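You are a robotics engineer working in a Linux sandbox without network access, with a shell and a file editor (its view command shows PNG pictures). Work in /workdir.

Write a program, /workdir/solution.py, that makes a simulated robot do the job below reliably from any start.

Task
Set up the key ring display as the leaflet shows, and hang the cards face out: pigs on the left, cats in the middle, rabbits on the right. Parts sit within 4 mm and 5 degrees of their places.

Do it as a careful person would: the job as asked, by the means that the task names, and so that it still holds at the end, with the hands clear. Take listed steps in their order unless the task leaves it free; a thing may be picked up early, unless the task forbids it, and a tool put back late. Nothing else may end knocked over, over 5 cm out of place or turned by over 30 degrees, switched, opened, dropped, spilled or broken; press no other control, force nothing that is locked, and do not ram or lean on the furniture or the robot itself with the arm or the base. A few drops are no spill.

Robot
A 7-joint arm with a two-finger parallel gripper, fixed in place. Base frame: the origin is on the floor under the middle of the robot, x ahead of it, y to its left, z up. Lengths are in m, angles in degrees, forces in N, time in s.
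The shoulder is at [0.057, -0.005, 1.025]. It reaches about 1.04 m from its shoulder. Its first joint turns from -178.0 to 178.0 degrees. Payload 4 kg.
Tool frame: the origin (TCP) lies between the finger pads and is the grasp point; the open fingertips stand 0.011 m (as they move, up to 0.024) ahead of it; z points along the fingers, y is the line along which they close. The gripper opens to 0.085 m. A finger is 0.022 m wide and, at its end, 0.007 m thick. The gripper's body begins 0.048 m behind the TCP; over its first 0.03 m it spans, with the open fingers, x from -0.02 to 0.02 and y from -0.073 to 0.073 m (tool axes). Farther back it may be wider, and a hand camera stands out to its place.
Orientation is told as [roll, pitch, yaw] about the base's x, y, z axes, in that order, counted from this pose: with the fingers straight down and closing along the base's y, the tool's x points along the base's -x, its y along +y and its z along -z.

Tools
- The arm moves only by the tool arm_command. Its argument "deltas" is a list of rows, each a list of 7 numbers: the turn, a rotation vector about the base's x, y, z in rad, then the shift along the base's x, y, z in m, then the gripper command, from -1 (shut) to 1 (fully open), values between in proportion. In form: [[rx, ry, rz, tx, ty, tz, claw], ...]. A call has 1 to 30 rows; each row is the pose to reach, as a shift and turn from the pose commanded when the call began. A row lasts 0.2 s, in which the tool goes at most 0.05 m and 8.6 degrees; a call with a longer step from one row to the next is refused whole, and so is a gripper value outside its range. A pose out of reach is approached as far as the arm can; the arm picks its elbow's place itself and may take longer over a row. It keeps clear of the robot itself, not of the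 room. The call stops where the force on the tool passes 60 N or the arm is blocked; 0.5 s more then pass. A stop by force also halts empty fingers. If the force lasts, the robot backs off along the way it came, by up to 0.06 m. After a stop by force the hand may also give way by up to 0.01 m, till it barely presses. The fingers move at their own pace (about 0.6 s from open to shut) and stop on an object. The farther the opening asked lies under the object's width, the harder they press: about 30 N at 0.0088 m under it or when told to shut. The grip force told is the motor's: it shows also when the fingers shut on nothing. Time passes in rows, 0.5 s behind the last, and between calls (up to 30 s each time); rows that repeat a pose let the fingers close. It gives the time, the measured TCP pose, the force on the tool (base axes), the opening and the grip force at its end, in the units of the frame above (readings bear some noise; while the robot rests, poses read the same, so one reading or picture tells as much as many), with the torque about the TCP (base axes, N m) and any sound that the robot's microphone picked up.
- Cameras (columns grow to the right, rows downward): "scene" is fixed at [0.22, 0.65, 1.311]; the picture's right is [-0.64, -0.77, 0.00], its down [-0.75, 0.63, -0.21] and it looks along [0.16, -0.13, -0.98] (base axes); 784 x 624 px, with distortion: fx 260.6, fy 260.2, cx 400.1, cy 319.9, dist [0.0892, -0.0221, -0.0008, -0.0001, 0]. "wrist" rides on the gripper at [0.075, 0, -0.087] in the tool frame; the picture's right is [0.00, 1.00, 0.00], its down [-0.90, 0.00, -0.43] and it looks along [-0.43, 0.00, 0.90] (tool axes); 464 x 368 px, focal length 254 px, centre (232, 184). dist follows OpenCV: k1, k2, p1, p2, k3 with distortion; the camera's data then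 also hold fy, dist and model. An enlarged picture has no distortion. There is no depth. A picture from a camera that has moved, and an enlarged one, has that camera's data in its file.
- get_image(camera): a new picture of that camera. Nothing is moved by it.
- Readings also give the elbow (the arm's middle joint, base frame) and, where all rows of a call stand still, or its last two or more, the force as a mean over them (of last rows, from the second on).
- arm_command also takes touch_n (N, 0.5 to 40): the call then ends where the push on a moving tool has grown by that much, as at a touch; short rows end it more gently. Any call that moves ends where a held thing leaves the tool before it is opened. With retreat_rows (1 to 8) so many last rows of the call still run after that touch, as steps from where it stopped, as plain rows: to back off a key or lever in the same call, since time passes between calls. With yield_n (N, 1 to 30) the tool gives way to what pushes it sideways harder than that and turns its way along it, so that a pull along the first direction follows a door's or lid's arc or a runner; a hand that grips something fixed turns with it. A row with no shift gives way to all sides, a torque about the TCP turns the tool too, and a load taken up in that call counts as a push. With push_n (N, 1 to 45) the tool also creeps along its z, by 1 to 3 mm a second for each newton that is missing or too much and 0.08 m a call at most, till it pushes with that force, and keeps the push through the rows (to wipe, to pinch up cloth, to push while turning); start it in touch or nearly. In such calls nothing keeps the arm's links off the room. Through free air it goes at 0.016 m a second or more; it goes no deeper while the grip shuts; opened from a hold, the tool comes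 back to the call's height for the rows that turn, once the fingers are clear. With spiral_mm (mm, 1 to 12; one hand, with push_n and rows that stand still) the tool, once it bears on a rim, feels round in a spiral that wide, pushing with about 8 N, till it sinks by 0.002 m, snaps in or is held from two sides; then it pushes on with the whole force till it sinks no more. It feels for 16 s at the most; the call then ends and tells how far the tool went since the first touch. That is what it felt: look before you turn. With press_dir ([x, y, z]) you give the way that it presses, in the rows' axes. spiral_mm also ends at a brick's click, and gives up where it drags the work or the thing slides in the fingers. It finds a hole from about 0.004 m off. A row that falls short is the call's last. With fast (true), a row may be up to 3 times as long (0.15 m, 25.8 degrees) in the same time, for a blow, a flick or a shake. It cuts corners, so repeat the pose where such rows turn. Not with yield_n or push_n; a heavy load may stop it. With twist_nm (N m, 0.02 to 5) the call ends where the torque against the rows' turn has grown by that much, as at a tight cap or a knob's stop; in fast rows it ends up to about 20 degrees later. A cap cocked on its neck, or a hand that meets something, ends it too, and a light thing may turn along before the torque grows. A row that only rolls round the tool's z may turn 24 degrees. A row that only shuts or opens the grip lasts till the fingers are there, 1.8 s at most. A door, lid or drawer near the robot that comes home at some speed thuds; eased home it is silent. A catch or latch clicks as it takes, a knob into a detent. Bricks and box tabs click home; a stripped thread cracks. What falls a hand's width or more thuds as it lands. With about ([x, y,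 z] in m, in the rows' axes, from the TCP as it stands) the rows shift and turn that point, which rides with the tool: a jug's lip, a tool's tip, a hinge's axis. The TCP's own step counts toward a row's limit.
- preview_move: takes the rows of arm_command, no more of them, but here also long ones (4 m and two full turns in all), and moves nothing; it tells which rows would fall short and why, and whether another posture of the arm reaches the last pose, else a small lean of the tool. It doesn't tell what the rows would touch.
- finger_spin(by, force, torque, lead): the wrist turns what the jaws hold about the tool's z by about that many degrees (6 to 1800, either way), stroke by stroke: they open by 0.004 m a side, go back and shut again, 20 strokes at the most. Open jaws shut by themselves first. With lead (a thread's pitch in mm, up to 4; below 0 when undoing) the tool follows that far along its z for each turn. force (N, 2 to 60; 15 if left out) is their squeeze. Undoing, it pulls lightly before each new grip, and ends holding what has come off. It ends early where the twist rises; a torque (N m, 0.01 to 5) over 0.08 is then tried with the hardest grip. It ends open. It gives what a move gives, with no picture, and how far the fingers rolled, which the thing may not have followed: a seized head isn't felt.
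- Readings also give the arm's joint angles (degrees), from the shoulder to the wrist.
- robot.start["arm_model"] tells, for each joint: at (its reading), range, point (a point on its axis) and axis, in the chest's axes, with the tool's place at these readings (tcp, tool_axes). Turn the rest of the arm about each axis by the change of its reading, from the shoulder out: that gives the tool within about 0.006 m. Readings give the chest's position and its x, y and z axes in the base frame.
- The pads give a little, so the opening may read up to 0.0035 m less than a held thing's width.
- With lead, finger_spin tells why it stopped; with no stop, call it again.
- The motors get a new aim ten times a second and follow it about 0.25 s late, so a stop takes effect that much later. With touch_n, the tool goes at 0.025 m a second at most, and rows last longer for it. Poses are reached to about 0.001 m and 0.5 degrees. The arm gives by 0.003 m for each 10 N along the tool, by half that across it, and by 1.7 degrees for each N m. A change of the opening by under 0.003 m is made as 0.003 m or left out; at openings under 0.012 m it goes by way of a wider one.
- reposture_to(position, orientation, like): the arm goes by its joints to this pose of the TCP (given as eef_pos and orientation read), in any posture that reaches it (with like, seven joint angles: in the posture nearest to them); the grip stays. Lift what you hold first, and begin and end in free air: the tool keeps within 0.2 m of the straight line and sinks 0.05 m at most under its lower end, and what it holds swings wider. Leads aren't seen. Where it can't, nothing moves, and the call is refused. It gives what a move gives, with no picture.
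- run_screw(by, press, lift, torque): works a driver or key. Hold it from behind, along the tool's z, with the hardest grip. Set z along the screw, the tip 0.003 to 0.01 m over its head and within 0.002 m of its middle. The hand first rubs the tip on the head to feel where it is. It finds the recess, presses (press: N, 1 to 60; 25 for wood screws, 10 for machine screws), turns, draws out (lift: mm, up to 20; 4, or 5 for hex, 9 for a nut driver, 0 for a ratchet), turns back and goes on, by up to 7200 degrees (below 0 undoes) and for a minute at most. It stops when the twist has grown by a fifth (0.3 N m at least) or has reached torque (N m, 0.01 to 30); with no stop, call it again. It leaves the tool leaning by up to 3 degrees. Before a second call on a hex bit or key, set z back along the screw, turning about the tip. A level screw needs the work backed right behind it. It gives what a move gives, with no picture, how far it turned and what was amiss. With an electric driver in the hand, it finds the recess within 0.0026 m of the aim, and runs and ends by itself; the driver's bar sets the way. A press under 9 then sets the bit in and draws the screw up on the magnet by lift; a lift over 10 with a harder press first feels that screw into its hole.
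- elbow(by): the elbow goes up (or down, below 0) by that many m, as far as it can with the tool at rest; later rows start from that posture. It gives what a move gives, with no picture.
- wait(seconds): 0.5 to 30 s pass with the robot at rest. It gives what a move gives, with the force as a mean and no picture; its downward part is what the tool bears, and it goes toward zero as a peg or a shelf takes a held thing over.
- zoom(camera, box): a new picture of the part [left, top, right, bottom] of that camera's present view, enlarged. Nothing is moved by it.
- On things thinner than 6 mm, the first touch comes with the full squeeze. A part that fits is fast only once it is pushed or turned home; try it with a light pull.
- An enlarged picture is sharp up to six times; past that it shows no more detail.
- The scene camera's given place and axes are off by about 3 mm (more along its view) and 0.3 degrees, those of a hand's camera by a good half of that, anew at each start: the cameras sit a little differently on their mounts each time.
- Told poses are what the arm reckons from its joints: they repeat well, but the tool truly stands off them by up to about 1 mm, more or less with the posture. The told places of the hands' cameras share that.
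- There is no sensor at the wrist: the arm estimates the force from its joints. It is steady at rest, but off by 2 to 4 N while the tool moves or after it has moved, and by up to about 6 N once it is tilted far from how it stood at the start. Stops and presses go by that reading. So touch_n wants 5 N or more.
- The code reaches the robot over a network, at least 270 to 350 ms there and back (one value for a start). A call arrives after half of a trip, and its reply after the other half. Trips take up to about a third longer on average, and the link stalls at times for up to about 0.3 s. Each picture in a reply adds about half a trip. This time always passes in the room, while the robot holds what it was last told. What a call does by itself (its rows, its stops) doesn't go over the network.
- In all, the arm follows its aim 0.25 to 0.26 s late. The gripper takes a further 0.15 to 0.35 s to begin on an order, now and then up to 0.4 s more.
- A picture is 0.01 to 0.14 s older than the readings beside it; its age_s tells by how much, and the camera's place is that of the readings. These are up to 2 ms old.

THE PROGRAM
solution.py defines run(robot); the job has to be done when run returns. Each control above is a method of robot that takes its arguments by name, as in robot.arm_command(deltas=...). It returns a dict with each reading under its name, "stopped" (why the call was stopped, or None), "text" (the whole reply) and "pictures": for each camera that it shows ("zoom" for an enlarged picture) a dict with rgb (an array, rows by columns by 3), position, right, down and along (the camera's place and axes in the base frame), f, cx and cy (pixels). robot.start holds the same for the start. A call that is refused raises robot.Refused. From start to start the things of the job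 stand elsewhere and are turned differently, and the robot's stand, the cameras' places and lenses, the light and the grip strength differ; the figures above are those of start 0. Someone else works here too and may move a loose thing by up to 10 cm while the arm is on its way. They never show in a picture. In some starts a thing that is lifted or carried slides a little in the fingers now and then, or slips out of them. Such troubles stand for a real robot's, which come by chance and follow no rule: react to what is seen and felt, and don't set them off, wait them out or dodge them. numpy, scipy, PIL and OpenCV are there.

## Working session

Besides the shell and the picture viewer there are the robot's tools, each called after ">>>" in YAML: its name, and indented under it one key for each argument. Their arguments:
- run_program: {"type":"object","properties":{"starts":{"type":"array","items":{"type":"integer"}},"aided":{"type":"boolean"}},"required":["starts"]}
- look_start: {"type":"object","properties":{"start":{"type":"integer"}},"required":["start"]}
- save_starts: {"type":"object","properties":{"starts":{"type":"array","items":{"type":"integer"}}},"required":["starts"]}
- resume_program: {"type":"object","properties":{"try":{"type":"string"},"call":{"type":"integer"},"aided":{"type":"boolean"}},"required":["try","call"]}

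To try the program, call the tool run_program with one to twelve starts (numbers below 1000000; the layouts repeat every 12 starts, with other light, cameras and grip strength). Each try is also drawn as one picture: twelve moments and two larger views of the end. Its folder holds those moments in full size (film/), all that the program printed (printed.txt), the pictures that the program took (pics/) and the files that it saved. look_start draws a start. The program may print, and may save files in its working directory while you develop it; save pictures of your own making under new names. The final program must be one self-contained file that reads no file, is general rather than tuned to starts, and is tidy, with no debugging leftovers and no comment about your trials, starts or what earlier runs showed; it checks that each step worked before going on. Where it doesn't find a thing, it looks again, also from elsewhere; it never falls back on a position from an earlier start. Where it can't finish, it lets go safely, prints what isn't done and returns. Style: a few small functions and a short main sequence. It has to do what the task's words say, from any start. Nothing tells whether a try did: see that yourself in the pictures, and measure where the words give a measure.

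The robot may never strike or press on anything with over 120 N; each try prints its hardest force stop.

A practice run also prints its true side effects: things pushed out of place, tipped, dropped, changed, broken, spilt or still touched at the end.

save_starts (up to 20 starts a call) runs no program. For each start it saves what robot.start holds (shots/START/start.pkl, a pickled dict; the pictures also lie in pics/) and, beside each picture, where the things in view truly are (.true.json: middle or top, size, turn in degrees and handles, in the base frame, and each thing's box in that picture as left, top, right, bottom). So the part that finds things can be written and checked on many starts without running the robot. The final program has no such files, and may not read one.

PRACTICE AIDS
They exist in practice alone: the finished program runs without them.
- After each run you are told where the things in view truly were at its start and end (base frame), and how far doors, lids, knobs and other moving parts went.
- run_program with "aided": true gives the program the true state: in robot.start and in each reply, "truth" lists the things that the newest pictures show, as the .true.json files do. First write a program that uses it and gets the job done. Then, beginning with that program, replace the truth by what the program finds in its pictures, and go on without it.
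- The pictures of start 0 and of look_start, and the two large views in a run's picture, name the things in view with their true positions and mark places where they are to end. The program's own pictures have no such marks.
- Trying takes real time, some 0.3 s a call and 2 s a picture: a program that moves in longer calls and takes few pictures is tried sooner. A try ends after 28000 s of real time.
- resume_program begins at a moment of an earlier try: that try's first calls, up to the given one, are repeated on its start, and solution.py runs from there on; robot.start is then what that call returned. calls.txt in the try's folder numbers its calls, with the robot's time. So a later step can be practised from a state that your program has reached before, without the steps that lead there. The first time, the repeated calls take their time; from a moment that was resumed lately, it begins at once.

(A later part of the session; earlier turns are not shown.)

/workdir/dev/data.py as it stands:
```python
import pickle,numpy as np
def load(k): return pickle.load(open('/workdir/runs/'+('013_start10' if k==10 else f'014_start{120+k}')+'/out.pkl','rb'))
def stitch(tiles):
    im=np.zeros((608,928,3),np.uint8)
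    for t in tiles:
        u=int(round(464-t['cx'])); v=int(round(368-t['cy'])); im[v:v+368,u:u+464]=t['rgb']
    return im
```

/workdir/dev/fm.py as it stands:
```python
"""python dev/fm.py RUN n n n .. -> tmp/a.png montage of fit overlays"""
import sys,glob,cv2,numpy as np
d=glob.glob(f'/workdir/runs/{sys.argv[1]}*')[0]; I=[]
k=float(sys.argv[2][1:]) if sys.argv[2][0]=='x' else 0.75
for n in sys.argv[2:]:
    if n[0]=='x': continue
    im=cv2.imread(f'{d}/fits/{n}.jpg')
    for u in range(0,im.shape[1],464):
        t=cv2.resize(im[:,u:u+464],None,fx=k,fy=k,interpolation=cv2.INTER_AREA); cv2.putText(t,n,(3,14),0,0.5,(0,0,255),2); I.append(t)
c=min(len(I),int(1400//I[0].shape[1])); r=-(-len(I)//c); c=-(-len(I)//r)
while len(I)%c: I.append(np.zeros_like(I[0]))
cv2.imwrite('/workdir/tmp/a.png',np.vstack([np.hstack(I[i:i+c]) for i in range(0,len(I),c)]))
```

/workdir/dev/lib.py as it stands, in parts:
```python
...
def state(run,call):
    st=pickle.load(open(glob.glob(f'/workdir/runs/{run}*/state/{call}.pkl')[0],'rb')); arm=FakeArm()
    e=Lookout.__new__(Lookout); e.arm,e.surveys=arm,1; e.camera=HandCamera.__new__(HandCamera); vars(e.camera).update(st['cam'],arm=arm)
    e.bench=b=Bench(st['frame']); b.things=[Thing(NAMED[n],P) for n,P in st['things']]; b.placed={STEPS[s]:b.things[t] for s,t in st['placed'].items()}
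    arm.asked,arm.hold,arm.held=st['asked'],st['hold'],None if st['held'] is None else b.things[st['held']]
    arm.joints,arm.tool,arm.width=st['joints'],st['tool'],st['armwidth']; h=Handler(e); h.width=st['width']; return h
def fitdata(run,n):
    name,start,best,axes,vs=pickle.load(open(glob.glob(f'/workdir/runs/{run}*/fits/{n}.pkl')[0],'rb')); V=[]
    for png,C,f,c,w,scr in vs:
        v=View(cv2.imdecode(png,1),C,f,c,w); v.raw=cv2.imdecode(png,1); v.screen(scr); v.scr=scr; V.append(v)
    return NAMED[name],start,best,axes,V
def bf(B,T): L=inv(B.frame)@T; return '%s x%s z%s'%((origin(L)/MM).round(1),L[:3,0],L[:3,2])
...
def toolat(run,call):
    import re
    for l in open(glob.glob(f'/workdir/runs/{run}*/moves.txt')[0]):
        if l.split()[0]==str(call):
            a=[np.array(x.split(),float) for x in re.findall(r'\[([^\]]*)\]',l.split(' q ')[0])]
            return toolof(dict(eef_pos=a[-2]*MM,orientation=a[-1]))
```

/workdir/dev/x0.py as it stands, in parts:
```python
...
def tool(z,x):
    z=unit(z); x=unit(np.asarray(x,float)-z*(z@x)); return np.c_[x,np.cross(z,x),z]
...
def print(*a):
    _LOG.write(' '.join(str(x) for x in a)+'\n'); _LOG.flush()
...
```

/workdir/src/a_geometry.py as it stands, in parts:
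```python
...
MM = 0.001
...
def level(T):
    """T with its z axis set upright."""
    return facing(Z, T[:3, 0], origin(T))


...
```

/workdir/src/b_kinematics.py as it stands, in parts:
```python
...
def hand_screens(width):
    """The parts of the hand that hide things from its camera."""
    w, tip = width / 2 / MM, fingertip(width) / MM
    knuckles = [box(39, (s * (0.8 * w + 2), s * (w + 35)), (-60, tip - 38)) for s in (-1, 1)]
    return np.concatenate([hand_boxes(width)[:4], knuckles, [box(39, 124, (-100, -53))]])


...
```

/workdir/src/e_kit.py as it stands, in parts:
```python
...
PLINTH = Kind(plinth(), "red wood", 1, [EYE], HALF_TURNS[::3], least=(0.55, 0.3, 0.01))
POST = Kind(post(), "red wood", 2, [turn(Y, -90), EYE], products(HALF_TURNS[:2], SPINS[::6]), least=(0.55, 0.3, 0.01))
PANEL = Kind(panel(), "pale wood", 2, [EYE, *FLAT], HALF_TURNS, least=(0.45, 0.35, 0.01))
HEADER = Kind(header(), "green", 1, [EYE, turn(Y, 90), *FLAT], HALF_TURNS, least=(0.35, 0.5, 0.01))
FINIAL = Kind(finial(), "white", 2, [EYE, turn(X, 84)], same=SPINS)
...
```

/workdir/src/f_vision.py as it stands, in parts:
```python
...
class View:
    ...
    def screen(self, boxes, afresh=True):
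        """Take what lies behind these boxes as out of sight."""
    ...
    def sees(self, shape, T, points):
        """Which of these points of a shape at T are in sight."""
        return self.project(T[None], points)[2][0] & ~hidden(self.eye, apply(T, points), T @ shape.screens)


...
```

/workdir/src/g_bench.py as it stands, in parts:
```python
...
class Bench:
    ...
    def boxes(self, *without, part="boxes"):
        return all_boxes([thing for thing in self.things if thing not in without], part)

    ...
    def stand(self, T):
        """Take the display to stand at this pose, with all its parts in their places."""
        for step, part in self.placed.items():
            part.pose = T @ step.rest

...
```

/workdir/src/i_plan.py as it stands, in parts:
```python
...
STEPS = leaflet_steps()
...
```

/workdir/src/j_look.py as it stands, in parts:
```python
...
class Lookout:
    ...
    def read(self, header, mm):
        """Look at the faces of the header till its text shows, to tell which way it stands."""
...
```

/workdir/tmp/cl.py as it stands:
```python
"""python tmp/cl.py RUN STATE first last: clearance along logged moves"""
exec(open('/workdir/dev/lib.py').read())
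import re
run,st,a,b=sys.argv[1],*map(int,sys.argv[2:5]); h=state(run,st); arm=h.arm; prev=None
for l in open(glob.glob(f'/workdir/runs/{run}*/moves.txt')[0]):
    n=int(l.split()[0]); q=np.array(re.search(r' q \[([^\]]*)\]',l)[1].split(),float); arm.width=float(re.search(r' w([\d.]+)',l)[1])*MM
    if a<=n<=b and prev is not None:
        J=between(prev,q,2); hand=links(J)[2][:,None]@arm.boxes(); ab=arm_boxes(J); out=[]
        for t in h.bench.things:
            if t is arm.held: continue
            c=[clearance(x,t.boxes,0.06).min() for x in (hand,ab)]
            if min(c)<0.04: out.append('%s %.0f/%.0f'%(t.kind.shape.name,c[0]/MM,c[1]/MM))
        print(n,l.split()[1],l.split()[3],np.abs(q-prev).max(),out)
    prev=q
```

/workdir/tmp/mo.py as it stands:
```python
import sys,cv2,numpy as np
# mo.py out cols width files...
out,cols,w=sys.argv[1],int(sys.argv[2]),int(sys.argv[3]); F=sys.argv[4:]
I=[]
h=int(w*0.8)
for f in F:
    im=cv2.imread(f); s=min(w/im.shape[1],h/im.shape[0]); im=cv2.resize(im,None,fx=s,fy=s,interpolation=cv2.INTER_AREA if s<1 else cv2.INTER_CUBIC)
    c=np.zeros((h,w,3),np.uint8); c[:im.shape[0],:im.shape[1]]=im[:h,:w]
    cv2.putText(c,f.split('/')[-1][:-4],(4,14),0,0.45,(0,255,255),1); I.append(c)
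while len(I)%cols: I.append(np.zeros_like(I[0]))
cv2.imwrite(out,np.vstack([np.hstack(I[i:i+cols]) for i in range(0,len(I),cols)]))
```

View /workdir/tmp/a.png

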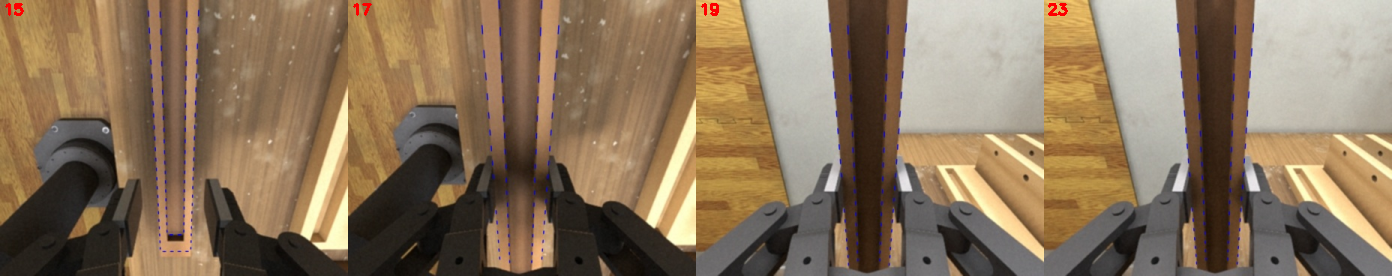

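```bash
cd /workdir && sed -n 105,163p src/a_geometry.py; awk '$1>=328 && $1<=336' runs/052_start4/moves.txt | cut -c1-170; ls runs/052_start4/pics | sed -n 150,156p | tr '\n' ' '; awk '$1>=712 && $1<=790' runs/052_start4/log.txt | cut -c1-120
```

```text
def level(T):
    """T with its z axis set upright."""
    return facing(Z, T[:3, 0], origin(T))


def heading(v):
    return np.degrees(np.arctan2(v[..., 1], v[..., 0]))


def box(x, y, z):
    """A box from its ranges in mm; a single number is a size about the middle."""
    ranges = np.array([(-r / 2, r / 2) if np.isscalar(r) else sorted(r) for r in (x, y, z)]) * MM
    return pose(np.diag(np.diff(ranges)[:, 0] / 2), ranges.mean(1))


CORNERS = np.array(list(itertools.product((-1.0, 1.0), repeat=3)))


def gaps(A, B):
    """A lower bound of the distance between boxes A[i] and B[i], by separating axes; below 0 where they overlap."""
    a, b = np.swapaxes(A[:, :3, :3], 1, 2), np.swapaxes(B[:, :3, :3], 1, 2)
    crossed = np.cross(unit(a)[:, :, None], unit(b)[:, None]).reshape(-1, 9, 3) + 1e-5 * unit(a)[:, :1]
    axes = unit(np.concatenate([a, b, crossed], 1))
    spans = np.concatenate([A[:, :3, :3], B[:, :3, :3], (origin(A) - origin(B))[..., None]], 2)
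    along = np.abs(axes @ spans)
    return (along[..., 6] - along[..., :6].sum(-1)).max(1)


def clearance(bodies, obstacles, most=0.03):
    """For each body (a row of boxes), its distance from the nearest obstacle, up to most."""
    result = np.full(len(bodies), most)
    flat = bodies.reshape(-1, 4, 4)
    reach = np.abs(flat[:, :3, :3]).sum(2)
    for obstacle in obstacles:
        distance = np.abs(origin(flat) - origin(obstacle)) - reach - np.abs(obstacle[:3, :3]).sum(1)
        near = np.flatnonzero((distance < most).all(1))
        near = near[result[near // bodies.shape[1]] > -0.01]
        if len(near):
            found = gaps(flat[near], np.broadcast_to(obstacle, (len(near), 4, 4)))
            np.minimum.at(result, near // bodies.shape[1], found)
    return result


def entering(eye, ways, boxes):
    """After how many times its length each way from the eye first enters a box; inf where it misses all."""
    to_box = inv(boxes)
    start = np.float32(to_box[:, :3] @ np.append(eye, 1))[..., None]
    ways = np.float32(to_box[:, :3, :3]) @ np.float32(ways.T) + np.float32(1e-12)
    first, second = (-1 - start) / ways, (1 - start) / ways
    enter, leave = np.minimum(first, second).max(1), np.maximum(first, second).min(1)
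    return np.where((enter > 0) & (enter < leave), enter, np.inf).min(0, initial=np.inf)


def hidden(eye, points, boxes):
    """Which points have a box between them and the eye."""
    return entering(eye, points - eye, boxes) < 1 - 1.5 * MM / norm(points - eye, axis=1)

329 rep 0 dt5.6  [ 543.7  417.1 1054.9] [ -4.9   3.  173. ] q [ 40  45   0  38  -1  92 -47] F [ 1.9  1.1 -0.2] w20.0 
330 rep 0 dt4.7  [ 298.3  612.4 1055.4] [ -1.4 -15.1 124.8] q [  63   45    2   40  -14   87 -118] F [1.  0.1 0.1] w20.0 
334 arm 1 dt2.9 [-3.5  4.7 -1. ] [ 294.8  616.8 1053.4] [ -1.3 -14.5 126.3] q [  64   46    2   37  -14   89 -117] F [ 1.2 -0.4 -0.7] w20.0 
336 arm 1 dt1.5 [ 3.5 -4.4  2. ] [ 298.1  612.2 1055.7] [ -1.4 -15.4 125.2] q [  63   45    2   40  -14   87 -117] F [0.5 0.4 0.5] w20.0 
1108_zoom.png 1111_zoom.json 1111_zoom.png 1119_zoom.json 1119_zoom.png 1120_zoom.json 1120_zoom.png 712 1029s fit#258 peg [0.83 0.97] [0.1 -0.1 0] [-0.3 -0.1 1] ERR [-0.6 0.2 -0.7]
712 1030s put step14 peg[-67 83 188] x[1 -0.2 0] z[-0.2 -1 0.2] 
716 1036s fit#259 peg [0.85 0.72] [-0.1 0 0.1] [-1 0.1 -0.7] ERR [-1.1 -0.1 -0.1]
717 1037s fit#260 plinth [0.76 0.62] [-0.1 -0.1 0] [0 0.9 -1.4] ERR [0.2 -0.4 -0.6]
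717 1037s fit#261 plinth [0.76 0.62] [-0.2 -0.6 0.3] [2.5 1.4 -0.1] ERR [0.2 -0.4 -0.6]
717 1038s fit#262 plinth [0.76 0.62] [-0.1 1.1 0.3] [-5.1 2.2 -3.4] ERR [0.2 -0.4 -0.6]
721 1043s fit#263 panel [0.78 0.94] [0 -0.2 0.1] [-0.1 0.3 0.7] ERR [-0.3 0.1 -0.1]
723 1045s fit#264 peg [0.79 0.8] [0 -0.1 0] [-1.2 -0.3 0.8] ERR [-0.7 -0.4 0.3]
726 1047s fit#265 plinth [0.75 0.75] [-0.2 0 -0.1] [0.1 -0.5 -0.6] ERR [0.2 -0.6 -1.3]
726 1047s fit#266 plinth [0.74 0.75] [0 0.2 -0.2] [2.5 1.6 0.2] ERR [0.2 -0.6 -1.3]
726 1048s fit#267 plinth [0.75 0.74] [-0.7 0.2 -1.7] [-1.9 -1.2 0.2] ERR [0.4 -0.6 -1.4]
728 1051s fit#268 plinth [0.66 0.68] [-0.2 0 0] [0 -0.6 0.7] ERR [0.2 -0.6 -0.8]
728 1051s fit#269 plinth [0.66 0.7] [0.1 -0.4 -1] [3.1 0.6 0.6] ERR [0.3 -0.5 -0.6]
728 1051s fit#270 plinth [0.66 0.7] [-0.8 0 2.7] [2.1 0.9 1.5] ERR [0.3 -0.5 -0.6]
728 1051s push left 10.2 yield -0.1
730 1055s fit#271 plinth [0.66 0.56] [-0.7 0.8 0.2] [0.3 0.1 0.8] ERR [-0.1 0.1 -0.1]
730 1055s fit#272 plinth [0.65 0.59] [-0.4 0.9 0.5] [-1.9 2.6 2.1] ERR [-0.1 0.4 -0.1]
730 1055s fit#273 plinth [0.64 0.57] [-0.3 1.9 3] [1.1 2.2 1.6] ERR [-0.1 -0.3 -0.2]
730 1055s push left 10.1 yield 2.9
731 1058s insert 0.0 -> False left 10.0 
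733 1060s fit#274 plinth [0.77 0.63] [-0.1 -0.1 -0.1] [-2.5 -2.5 -0.7] ERR [0.2 -0.2 -0.8]
733 1061s fit#275 plinth [0.77 0.63] [-0.4 -0.7 -0.8] [-4.2 0 0.3] ERR [0.2 -0.3 -0.9]
733 1061s fit#276 plinth [0.77 0.63] [-0.2 1.1 -2] [0.9 -14 2.8] ERR [0.3 -0.1 -0.8]
737 1066s fit#277 panel [0.79 0.95] [-0.1 0.1 0] [0.2 0.1 -0.1] ERR [0.2 0.4 -1.1]
739 1068s fit#278 peg [0.86 0.89] [0 -0.2 0] [0 -0.1 1.2] ERR [0.2 0.2 -1.5]
742 1071s fit#279 plinth [0.77 0.68] [-0.2 0 0] [0 -0.2 -0.2] ERR [0.1 -0.3 -1.1]
742 1071s fit#280 plinth [0.77 0.68] [0.2 -0.4 -0.2] [2.8 2.1 0] ERR [0.1 -0.1 -1.1]
742 1071s fit#281 plinth [0.77 0.7] [0 -1 0.7] [-7.3 -9.5 -3] ERR [0.1 -0.3 -1.2]
744 1074s fit#282 plinth [0.69 0.71] [-0.4 0.3 0] [-0.3 -0.9 0.6] ERR [0.1 -0.7 -0.7]
744 1075s fit#283 plinth [0.68 0.71] [-0.7 -0.2 0.1] [3.2 1.4 0.8] ERR [0.1 -0.7 -0.7]
744 1075s fit#284 plinth [0.62 0.69] [-0.2 1 0.7] [-3.7 -8.7 -0.9] ERR [0.1 -0.5 -0.3]
744 1075s push left 10.8 yield 0.4
746 1079s fit#285 plinth [0.72 0.63] [-1 1.2 0] [-0.6 -0.9 0.5] ERR [0.1 -0.4 -0.3]
746 1079s fit#286 plinth [0.73 0.63] [-1.4 1 -0.3] [0.8 -0.9 -0.7] ERR [0.1 -0.5 -0.4]
746 1079s fit#287 plinth [0.73 0.63] [0.4 0.2 -3.3] [-10.4 -1.5 2.6] ERR [0.1 -0.5 -0.5]
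746 1079s push left 11.1 yield 3.9
747 1083s insert 1.3 -> False left 11.2 
749 1086s fit#288 plinth [0.77 0.65] [-0.1 0 0.1] [-3.3 -3.4 -0.5] ERR [0.5 -0.5 -0.8]
749 1086s fit#289 plinth [0.77 0.64] [0.1 0.6 -0.4] [-1.3 -3.1 -1.7] ERR [0.5 -0.5 -0.8]
749 1086s fit#290 plinth [0.77 0.65] [-0.8 0.6 1.5] [-2.7 -5 -5.6] ERR [0.4 -0.8 -1]
753 1090s fit#291 panel [0.82 0.89] [0 -0.1 0] [-0.3 0.5 0.7] ERR [-1 -0.7 -0.2]
755 1092s fit#292 peg [0.88 0.81] [0 0 -0.1] [-0.3 -0.4 -0.3] ERR [-0.2 -0.2 -1.3]
758 1095s fit#293 plinth [0.76 0.69] [-0.2 0 -0.1] [0 0 0.1] ERR [0.2 -0.4 -0.9]
758 1095s fit#294 plinth [0.76 0.69] [0.2 -0.1 0.1] [1.5 2.6 1.5] ERR [0.2 -0.4 -0.9]
758 1095s fit#295 plinth [0.75 0.69] [0.5 -0.6 1.1] [8.4 -6 -1.9] ERR [0.1 -0.5 -0.9]
760 1098s fit#296 plinth [0.64 0.63] [-0.4 0.4 0] [0.3 -0.3 1.2] ERR [0.2 -0.1 0.1]
760 1098s fit#297 plinth [0.64 0.62] [-0.3 1.1 -1.2] [4.4 0.4 0.2] ERR [0.1 -0.2 0]
760 1099s fit#298 plinth [0.65 0.64] [-0.3 -0.1 -1.3] [-0.4 4.2 5.8] ERR [0.1 -0.2 0.2]
760 1099s push left 12.2 yield 1.5
761 1102s insert -1.3 -> False left 12.4 
763 1105s fit#299 plinth [0.75 0.59] [-0.1 0 0] [-1.2 -1.2 -0.9] ERR [0.1 -0.1 -0.9]
763 1105s fit#300 plinth [0.75 0.59] [0.3 -0.3 -0.3] [-1.5 -1.3 -2.4] ERR [0.2 -0.1 -0.8]
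763 1105s fit#301 plinth [0.75 0.6] [1.9 -0.7 2] [7.2 4.1 -4.8] ERR [0.2 0 -0.9]
767 1110s fit#302 panel [0.79 0.94] [0.6 -0.9 -0.1] [0.7 0.5 0.6] ERR [-0.5 0.4 -0.3]
770 1112s fit#303 peg [0.87 0.81] [0 -0.1 0.1] [0.2 0.5 0.4] ERR [-0.3 -0.1 -1.7]
773 1115s fit#304 plinth [0.75 0.67] [-0.2 0 -0.1] [-0.1 -0.4 -0.1] ERR [0.2 -0.4 -1.1]
773 1115s fit#305 plinth [0.75 0.67] [-0.2 0.8 -0.2] [2.3 -0.7 0.8] ERR [0.2 -0.4 -1.1]
773 1115s fit#306 plinth [0.74 0.67] [-1.1 -1.3 1.3] [3.5 -13.5 0.3] ERR [0.2 0 -1]
775 1118s fit#307 plinth [0.66 0.7] [0.1 0.3 0.1] [0.1 -0.7 0.4] ERR [0.3 -0.4 -0.9]
775 1118s fit#308 plinth [0.65 0.7] [-0.2 0.5 0.8] [-0.4 -0.8 1.1] ERR [0.3 -0.5 -1]
775 1118s fit#309 plinth [0.63 0.74] [0.7 0.2 1.2] [0.3 -4.3 2.3] ERR [0.3 0.7 -0.8]
775 1118s push left 10.7 yield 0.0
777 1121s fit#310 plinth [0.71 0.69] [-0.1 0 -0.1] [-0.8 0.7 -0.3] ERR [0.1 -0.1 -0.9]
777 1122s fit#311 plinth [0.71 0.69] [-0.2 0.2 0.3] [-1.4 -0.5 0.6] ERR [0.1 -0.1 -0.8]
777 1122s fit#312 plinth [0.7 0.69] [1.2 1.6 2.1] [11.6 2.2 -2.8] ERR [0.2 -0.1 -0.9]
777 1122s push left 7.1 yield -0.1
779 1125s fit#313 plinth [0.67 0.7] [0.2 0.1 0.1] [0.4 -0.3 0.1] ERR [0.4 0 -0.9]
779 1126s fit#314 plinth [0.67 0.7] [0.3 0.2 -0.5] [-1.1 -3 0.5] ERR [0.4 0 -0.9]
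779 1126s fit#315 plinth [0.67 0.7] [0.5 -0.7 0.6] [5.8 0.9 2.2] ERR [0.4 0 -0.9]
779 1126s push left 2.9 yield -0.1
781 1129s fit#316 plinth [0.69 0.69] [0.2 0.1 0] [-0.3 0.6 0] ERR [0.4 -0.1 -0.7]
781 1129s fit#317 plinth [0.69 0.69] [0.5 0.2 0.3] [2.2 -0.7 -0.5] ERR [0.4 0 -0.6]
781 1129s fit#318 plinth [0.69 0.69] [-0.1 1 -0.6] [-4.3 -2.6 3] ERR [0.4 0 -0.7]
781 1129s push left 0.3 yield -0.1
781 1129s insert 0.3 -> True left 0.3 
784 1133s fit#319 plinth [0.75 0.67] [0 -0.1 0] [-0.8 0.6 0] ERR [0.2 -0.3 -0.4]
784 1134s fit#320 plinth [0.75 0.67] [0.6 -0.3 -0.8] [0.1 1.3 0.4] ERR [0.2 -0.3 -0.4]
784 1134s fit#321 plinth [0.75 0.67] [-0.2 0.1 -1] [-0.2 -10 5.5] ERR [0.2 -0.3 -0.4]
785 1135s fit#322 peg [0.32 0.4] [0.6 -1 0] [-0.2 -0.1 0.4] ERR [-0.5 0.1 -1.6]
787 1137s fit#323 plinth [0.78 0.57] [-0.2 0.1 0] [-0.2 -0.6 0.5] ERR [0.2 -0.9 0]
787 1137s fit#324 plinth [0.73 0.58] [-0.5 0.4 0.3] [-2.8 1.4 3.1] ERR [0.1 -1.1 1.9]
787 1137s fit#325 plinth [0.73 0.58] [-0.8 0.5 0] [7.7 -7.6 2.2] ERR [0.1 -1.2 1.9]
788 1138s fit#326 peg [0.56 2] [3 0 0] [0 -0.8 2] ERR [-0.5 -0.3 0.5]
789 1138s fit#327 peg [0.55 1.6] [2.4 2 0] [0.5 -0.6 1.6] ERR [-1.2 -0.2 0.6]
790 1139s fit#328 peg [0.54 1.4] [2.1 2 0] [0.5 -0.5 1.4] ERR [-1.1 -0.3 0.7]
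790 1139s reseat step8 peg
```

```bash
cd /workdir && awk '$1>=722 && $1<=781' runs/052_start4/moves.txt | cut -c1-120 | sed 's/ q .* F/ F/'; python dev/fm.py 052_start4 x1 264 268 271 263; ls runs/052_start4/pics | grep "^33[0-9].*png" | tr '\n' ' '
```

```text
722 arm 2 dt1.3 [25.9 18.9 -7.8] [265.9 538.1 962.8] [  17.    31.5 -133.2] F [ 0.8 -1.4
724 arm 1 dt1.7 [4.7 3.1 0.5] [270.8 540.6 963.4] [  17.    31.4 -133.2] F [ 0.2 -1.9  0
725 arm 4 dt1.6 [0. 0. 0.] [270.6 541.1 963.7] [  17.5   31.3 -132.9] F [ 0.  -1.2  0.4]
727 arm 6 dt3.0 [ 5.4  3.7 -1.4] [275.9 544.8 962.8] [  17.5   31.3 -132.9] F [ 0.7 -0.1
729 arm 3 dt2.4 [ 2.2  1.5 -0.6] [278.4 546.6 961.8] [  17.6   31.2 -133. ] F [-0.2 -0.7
731 arm 4 dt3.4 [0. 0. 0.] [278.4 546.6 961.9] [  17.5   31.3 -132.9] F [ 0.  -0.2  0.7]
732 arm 9 dt2.8 [-33.8 -23.4   8.9] [244.8 522.9 970.7] [  17.    31.5 -133.2] F [ 0.7 -
735 arm 5 dt3.6 [ -5.5 -45.1 -15.2] [238.4 477.9 954.7] [  33.7   38.4 -138.1] F [ 0.5 -
737 arm 5 dt2.3 [ 6.4 45.  16. ] [245.3 523.2 971.6] [  16.6   31.7 -133.3] F [ 1.1 -1.2
738 arm 2 dt1.4 [21.9 15.  -9.5] [267.1 537.9 962. ] [  17.2   31.5 -133.5] F [ 0.  -0.2
740 arm 1 dt1.7 [3.4 2.7 0. ] [270.4 540.7 961.8] [  17.5   31.9 -132.9] F [ 0.6 -1.7 -0
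741 arm 4 dt1.7 [0. 0. 0.] [270.4 540.6 961.9] [  17.5   32.  -132.9] F [ 0.6 -1.7 -0.3]
743 arm 5 dt2.9 [ 4.7  3.2 -1.2] [275.  543.7 961. ] [  17.5   31.9 -132.9] F [ 0.1 -0.8
745 arm 3 dt2.3 [ 2.7  1.8 -0.7] [277.7 545.2 960.5] [  17.5   32.  -132.9] F [ 0.  -0.8
747 arm 4 dt3.1 [0. 0. 0.] [277.6 545.1 960.4] [  17.5   31.9 -132.9] F [ 0.1 -0.8 -1.3]
748 arm 9 dt2.6 [-32.8 -21.5  11.1] [245.4 523.8 971.2] [  17.2   31.5 -132.9] F [ 1.6 -
751 arm 3 dt3.2 [-50.5 -27.7 -12.8] [195.  495.7 958.1] [  17.7   35.3 -125.7] F [ 1.7 -
753 arm 3 dt2.0 [50.4 28.1 13.1] [245.3 524.  971.2] [  17.5   31.5 -132.8] F [-0.7 -1.2
754 arm 2 dt1.5 [20.7 14.5 -5. ] [266.1 538.5 966.1] [  17.1   31.7 -133.1] F [ 0.4 -0.3
756 arm 1 dt1.6 [ 4.5  2.7 -1. ] [270.7 541.2 964.6] [  17.2   31.7 -133. ] F [-0.9  0.1
757 arm 4 dt1.7 [0. 0. 0.] [270.3 541.3 964.8] [  17.2   31.7 -133. ] F [-0.9  0.2  1.6]
759 arm 6 dt3.0 [ 5.2  3.5 -1.3] [275.1 544.6 964.1] [  17.2   31.7 -133. ] F [-0.3 -0.3
761 arm 4 dt3.1 [0. 0. 0.] [275.  544.5 964.2] [  17.2   31.6 -133. ] F [-0.3 -0.2  0.7]
762 arm 8 dt2.4 [-31.7 -22.6   7.7] [243.8 522.1 971.9] [  17.1   31.8 -133.5] F [-0.2  
765 arm 2 dt3.3 [-29.5 -21.7 -34. ] [213.8 500.8 937.3] [  15.3   41.5 -135.2] F 
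767 arm 3 dt1.9 [30.  21.3 34.6] [243.2 522.5 972.3] [  17.1   31.7 -133.5] F [ 1.8 -0.8
768 arm 2 dt1.4 [24.1 15.6 -7.7] [269.  538.1 964.6] [  17.1   31.8 -133.5] F [ 0.6 -0.7
769 arm 1 dt1.1 [-1.7  0.   0. ] [266.4 536.9 964.8] [  17.7   31.6 -132.7] F [ 1.1 -0.9
771 arm 1 dt1.7 [ 4.2  4.1 -1.1] [271.1 542.  963.6] [  17.1   31.8 -133. ] F [-0.6 -1.3
772 arm 4 dt1.7 [0. 0. 0.] [270.9 542.  963.7] [  17.1   31.8 -133. ] F [-0.6 -1.3 -0.8]
774 arm 5 dt2.8 [ 3.9  2.7 -1. ] [274.3 544.5 962.7] [  17.1   31.8 -133. ] F [-0.1 -1.6
776 arm 3 dt2.4 [ 2.6  1.8 -0.7] [277.4 546.2 962.1] [  17.1   31.8 -133. ] F [-0.9 -0.6
778 arm 4 dt2.6 [ 3.3  2.3 -0.9] [280.8 548.4 961.3] [  17.1   31.8 -133. ] F [-1.1 -0.7
780 arm 3 dt2.4 [ 2.   1.4 -0.5] [282.6 550.  960.1] [  17.2   31.8 -133. ] F [-0.3 -1.2
334_zoom.png 
```

View /workdir/tmp/a.png

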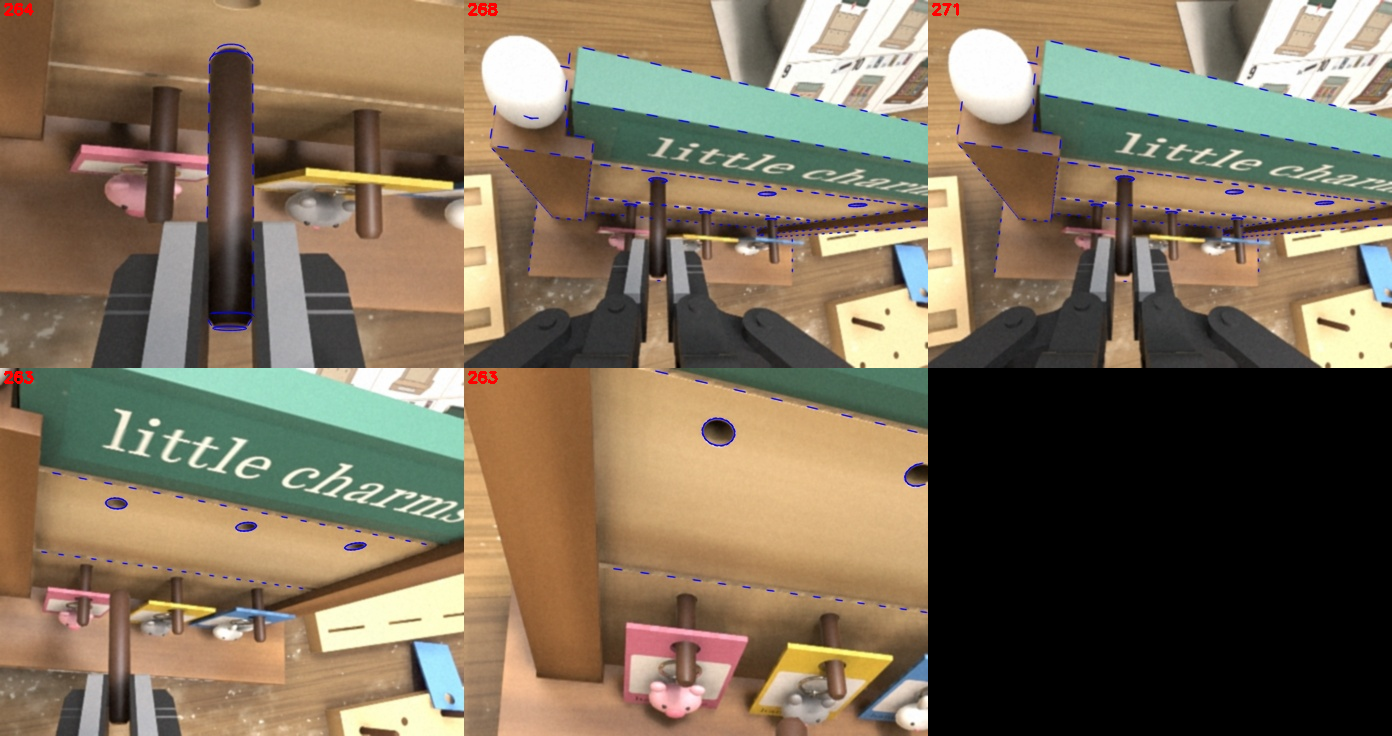

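```bash
cd /workdir && ls runs/052_start4/pics | grep png | awk -F_ '$1>=325 && $1<=340' | tr '\n' ' '; ls runs/052_start4/pics | wc -l; awk '$1>=328 && $1<=336' runs/052_start4/log.txt | cut -c1-120; awk '$1>=1041 && $1<=1076' runs/052_start4/log.txt | cut -c1-120 | awk '!/plinth/ || !s[$1]++';  awk '$1>=1183 && $1<=1195' runs/052_start4/log.txt | cut -c1-120;  awk '$1>=1183 && $1<=1197' runs/052_start4/moves.txt | cut -c1-160; python tmp/cl.py 052_start4 1185 1185 1195
```

```text
327_zoom.png 329_zoom.png 334_zoom.png 1080
328 491s fit#88 finial [0.74 0.52] [-1.2 -0.1 0.6] [0 -0.1 1.2] 
328 491s fit#89 finial [0.78 0.54] [-1.5 -0.4 0.6] [-1.6 -0.2 2.8] 
328 491s put step6 finial[-116 114 240] x[1 -0.2 0] z[0 0 1] 
331 498s fit#90 finial [0.82 0.5] [-0.1 0 0.1] [0.2 -0.2 0.3] 
332 499s fit#91 plinth [0.84 1] [0.1 -0.2 -0.3] [1 1 -0.8] ERR [0.1 0.4 -1.8]
336 502s TROUBLE Trouble('the post is hidden') ['carry_out', 'bring', 'put', 'check_mouths', 'refit', 'in_sight']
336 502s look_over
1041 1484s insert 0.0 -> True left 0.2 
1044 1487s fit#494 plinth [0.7 0.52] [-0.4 0.1 0.1] [-0.1 -1.2 0.1] ERR [0.3 -0.7 -0.6]
1045 1488s fit#497 pink card [0.88 0.96] [-0.2 0.2 -0.5] [-1.3 -1 0.1] ERR [0.6 5.5 0.1]
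1049 1494s fit#498 plinth [0.71 0.59] [0.1 0.2 0.2] [0.2 -0.2 0.4] ERR [0.1 0.2 -0.4]
1050 1495s fit#501 peg [0.6 0.8] [1.2 -2.5 0] [-0.6 -0.3 0.8] ERR [-0.5 0.4 0.4]
1051 1496s fit#502 peg [0.57 1.6] [2.4 -1.5 0] [-0.4 -0.6 1.6] ERR [0.4 0.1 0.2]
1052 1497s fit#503 peg [0.57 1.8] [2.7 0 0] [0 -0.7 1.8] ERR [0.2 0.4 0.1]
1053 1497s fit#504 peg [0.46 1] [1.5 1 0] [0.2 -0.4 1] ERR [0.3 0 -0.6]
1053 1497s reseat step10 peg
1058 1505s fit#505 plinth [0.75 0.57] [0 0.6 -0.1] [-1.6 -0.2 0] ERR [-0.6 -0.9 -0.4]
1059 1506s fit#508 peg [0.42 2] [3 -0.5 0] [-0.1 -0.8 2] ERR [-0.4 -0.5 -0.3]
1063 1512s fit#509 plinth [0.68 0.64] [0 0.5 -0.4] [0.2 0.2 0.4] ERR [0.1 0 -0.3]
1065 1516s fit#512 plinth [0.67 0.57] [0.1 0.5 0.1] [-0.9 0.1 0.3] ERR [-0.1 0 -0.2]
1065 1516s push left 0.4 yield 0.0
1072 1526s fit#515 plinth [0.78 0.62] [-0.1 0 0.5] [0 -0.6 -0.2] ERR [1 0 -0.7]
1073 1526s fit#516 peg [0.58 1.2] [1.8 -1.5 0] [-0.4 -0.4 1.2] ERR [0.8 0.4 -0.1]
1074 1527s fit#517 peg [0.49 2] [3 -2 -0.1] [-0.5 -0.8 2] ERR [-0.1 0.2 -0.4]
1075 1528s fit#518 peg [0.15 2.8] [4.2 -4 -0.1] [-1.1 -1.2 2.7] ERR [-0.7 -1.9 -1.6]
1075 1528s TROUBLE Trouble('a peg is not in its hole') ['firm_pegs', 'loosest', '<genexpr>', 'gauge']
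1076 1529s PEGS [-10 85] 87 [-8.1 86] 85 [-9.1 170] 85 [-7.2 170] 83 [-7.5 171] 81
1076 1529s look_over
1183 1680s grasp -> True w46.1 g10
1185 1683s fit#555 yellow card [0.94 1] [-0.2 0.2 0] [0.3 -0.2 0.6] ERR [0.2 -0.6 -0.8]
1185 1683s put step18 yellow card[-8 67 157] x[1 -0.2 0] z[0 -0.1 1] 
1187 1687s REFUSED reposture_to it found no way there; nothing moved
1191 1691s fit#556 yellow card [0.9 0.94] [-0.1 -0.1 0] [0.3 -0.3 -0.3] ERR [0.5 -1.1 -1]
1192 1692s fit#557 plinth [0.93 0.47] [-0.1 -0.2 0.1] [0.9 -0.1 0.5] ERR [1.5 -0.2 -0.6]
1194 1695s arm_command 6 F [1.4 -3.1 0.8] w40.5 STOP in row 6: the held thing left the to THUD
1194 1695s TROUBLE Trouble('a thing slipped out of the fingers') ['carry_out', 'bring', 'put', 'check_mouths', 'peek', '
1195 1697s PEGS [-10.8 84] 90 [-8.7 86] 85 [-9.1 169] 86 [-7.5 170] 83 [-7.5 171] 81
1195 1697s look_over
1183 arm 4 dt2.0 [0. 0. 0.] [ 37.6 527.2 770.8] [  0.2  -0.3 -44.5] q [94 48  2 89 -2 44 45] F [1.2 1.  1.8] w46.1 
1184 arm 4 dt1.7 [ 0.  0. 26.] [ 37.3 526.  795.2] [  0.3  -0.4 -44.5] q [94 45  2 88 -2 47 44] F [-0.1  1.  -2. ] w46.1 
1186 rep 0 dt2.5  [ 78.6 672.8 991.9] [ 23.5  21.  -43.5] q [86 32 -5 81  8 36 38] F [ 1.4 -0.5  0.3] w46.1 
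1187 rep 0 dt3.7  [261.6 358.9 849.3] [ 15.  -51.  -39.5] q [ 90  46  -6 107  55  70  13] F [ 0.6  0.3 -1.2] w46.1 
1188 rep 0 dt2.6  [323.9 339.5 917.4] [ 33.3 -79.1 -39.9] q [ 92  53  -6 120  78  87   0] F [ 1.5 -1.1  0.3] w46.1 
1189 rep 0 dt2.2  [304.5 400.1 961.6] [ 171.1  -84.4 -150.2] q [ 94  60  -6 133 102 103 -12] F [ 2.  -2.5  0. ] w46.1 
1190 rep 0 dt1.9  [286.2 469.9 904.9] [ 179.2  -87.  -145.3] q [ 95  67  -1 129 117 101 -14] F [ 0.3 -4.4 -0.3] w46.1 
1194 arm 6 dt4.1 [ 33.5  -5.5 118.7] [ 319.   464.5 1024.9] [-32.8 -67.1  67. ] q [ 88  24   0 130 113  58  38] F [ 1.4 -3.1  0.8] w40.5 stopped in row 6: the h
1196 rep 0 dt3.3  [480.8 131.5 982.9] [-40.3 -55.8  16.8] q [ 58  26   2 129  83  64  51] F [ 1.3  1.3 -1.2] w40.5 
1197 rep 0 dt3.8  [390.9  27.  954.8] [  1.6 -24.7 -82.8] q [ 27  14   0 116  27  61  56] F [1.5 2.8 0.4] w40.5 
1186 rep dt2.5 13.0 []
1187 rep dt3.7 47.0 []
1188 rep dt2.6 23.0 []
1189 rep dt2.2 24.0 ['peg 39/60']
1190 rep dt1.9 15.0 ['peg 33/60', 'peg 25/60', 'peg 25/60', 'peg 25/60', 'peg 32/60', 'peg 29/60', 'pink card 39/60', 'yellow card 39/60', 'pink card 32/60', 'blue card 39/60']
1194 arm dt4.1 52.0 ['panel 33/60', 'peg 37/60', 'peg -2/60', 'peg 27/60', 'peg 22/60', 'peg 32/60', 'peg 9/60', 'pink card 33/60', 'yellow card 31/60', 'header 24/60', 'pink card 22/60', 'blue card 33/60']
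```

```bash
cd /workdir && python dev/fm.py 052_start4 x0.6 518 517 516 322 503 508 504 515 90 91; python tmp/mo.py tmp/b.png 3 400 runs/052_start4/pics/327_zoom.png runs/052_start4/pics/329_zoom.png runs/052_start4/pics/334_zoom.png; ls runs/052_start4/pics | grep png | awk -F_ '{print $1}' | sort -n | sed -n '1p;$p'
```

```text
000
1437
```

View /workdir/tmp/a.png

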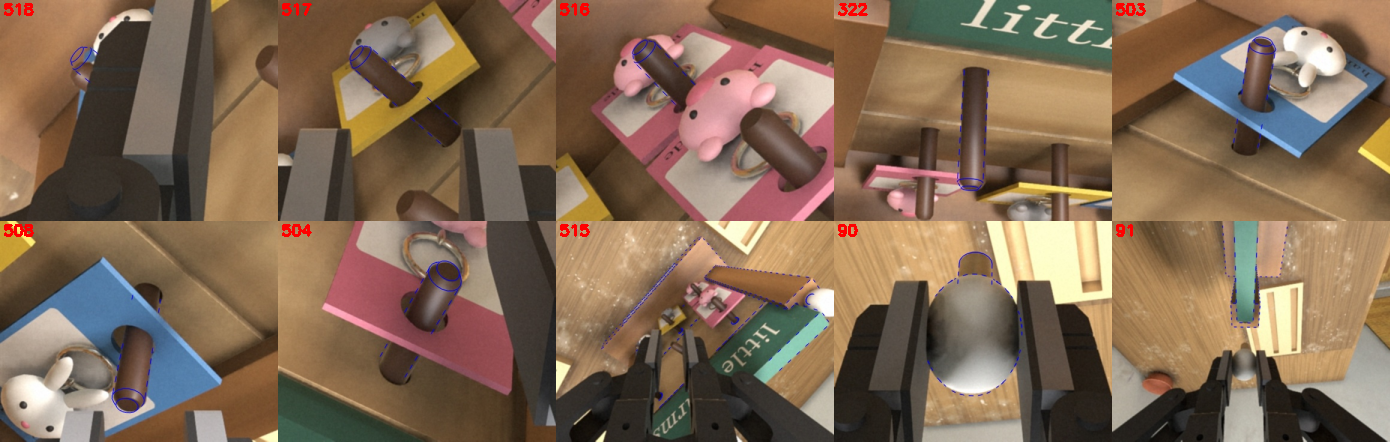

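```bash
cd /workdir && ls runs/052_start4/pics | grep png | awk -F_ '{print $1}' | sort -n | awk '$1>=335 && $1<=362' | tr '\n' ' '; sed -n 329,338p runs/052_start4/calls.txt; cat > tmp/t.py <<'E'
exec(open('/workdir/dev/lib.py').read())
h=state('052_start4',328); b=h.bench
for t in b.things:
    if t.kind in (POST,HEADER,FINIAL,PLINTH,PANEL): print(t.kind.shape.name,bf(b,t.pose),t in b.placed.values())
E
python tmp/t.py
```

```text
342 343 344 346 348 351 354 362 329 639.3 s reposture_to
330 644.0 s reposture_to
331 644.3 s zoom
332 644.9 s zoom
333 645.5 s zoom
334 646.9 s arm_command
335 647.2 s zoom
336 648.4 s arm_command
337 658.3 s reposture_to
338 658.6 s zoom
panel [-3.3 91.4 71.5] x[ 0.98 -0.19  0.  ] z[0. 0. 1.] True
panel [ -3.3  91.4 155.5] x[ 0.98 -0.19  0.  ] z[0. 0. 1.] True
post [104.6  70.  116.5] x[-0.98  0.19  0.  ] z[0. 0. 1.] True
post [-111.2  112.7  116.5] x[ 0.98 -0.19  0.  ] z[0. 0. 1.] True
plinth [-5.8 79.1 14.5] x[ 0.98 -0.19  0.  ] z[0. 0. 1.] True
header [ -3.6  91.1 224.4] x[ 0.98 -0.19  0.01] z[-0.01  0.    1.  ] True
finial [143.4 -76.3  24. ] x[ 0.8  -0.61 -0.  ] z[ 0. -0.  1.] False
finial [456.9  15.3  54.6] x[-0.03 -1.    0.01] z[-0.02  0.01  1.  ] False
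```

```bash
cd /workdir && python tmp/mo.py tmp/a.png 4 340 runs/052_start4/pics/34[2346]_zoom.png; cat > tmp/t.py <<'E'
exec(open('/workdir/dev/lib.py').read())
h=state('052_start4',328); b=h.bench; arm=h.arm
arm.tool=toolat('052_start4',330); arm.held.pose=arm.tool@arm.hold
kind,start,best,axes,V=fitdata('052_start4',91); b.stand(level(best)); v=V[0]
post=b.placed[STEPS[1]]
for name,scr in [('hand',arm.tool@hand_screens(arm.width))]+[(t.kind.shape.name,t.screens) for t in b.things if t is not post]:
    v.screen(scr); s=post.kind.shape
    n=[v.sees(s,post.pose,r[:,0]).sum() for r in (s.edges,s.spots)]
    if name in('hand','header','finial','panel','rack'): print(name,n)
v.screen(np.concatenate([arm.tool@hand_screens(arm.width),b.boxes(post,part='screens')])); print([v.sees(s,post.pose,r[:,0]).sum() for r in (s.edges,s.spots)])
print((s.spots[s.spots[:,1,2]>0,0]/MM).round(1))
E
python tmp/t.py
```

```text
hand [np.int64(138), np.int64(30)]
rack [np.int64(138), np.int64(30)]
panel [np.int64(113), np.int64(18)]
panel [np.int64(88), np.int64(8)]
header [np.int64(41), np.int64(0)]
finial [np.int64(138), np.int64(30)]
finial [np.int64(138), np.int64(30)]
[np.int64(41), np.int64(0)]
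[[ -7.4  -7.4 111. ]
 [ -7.4   7.4 111. ]
 [  7.4  -7.4 111. ]
 [  7.4   7.4 111. ]]
```

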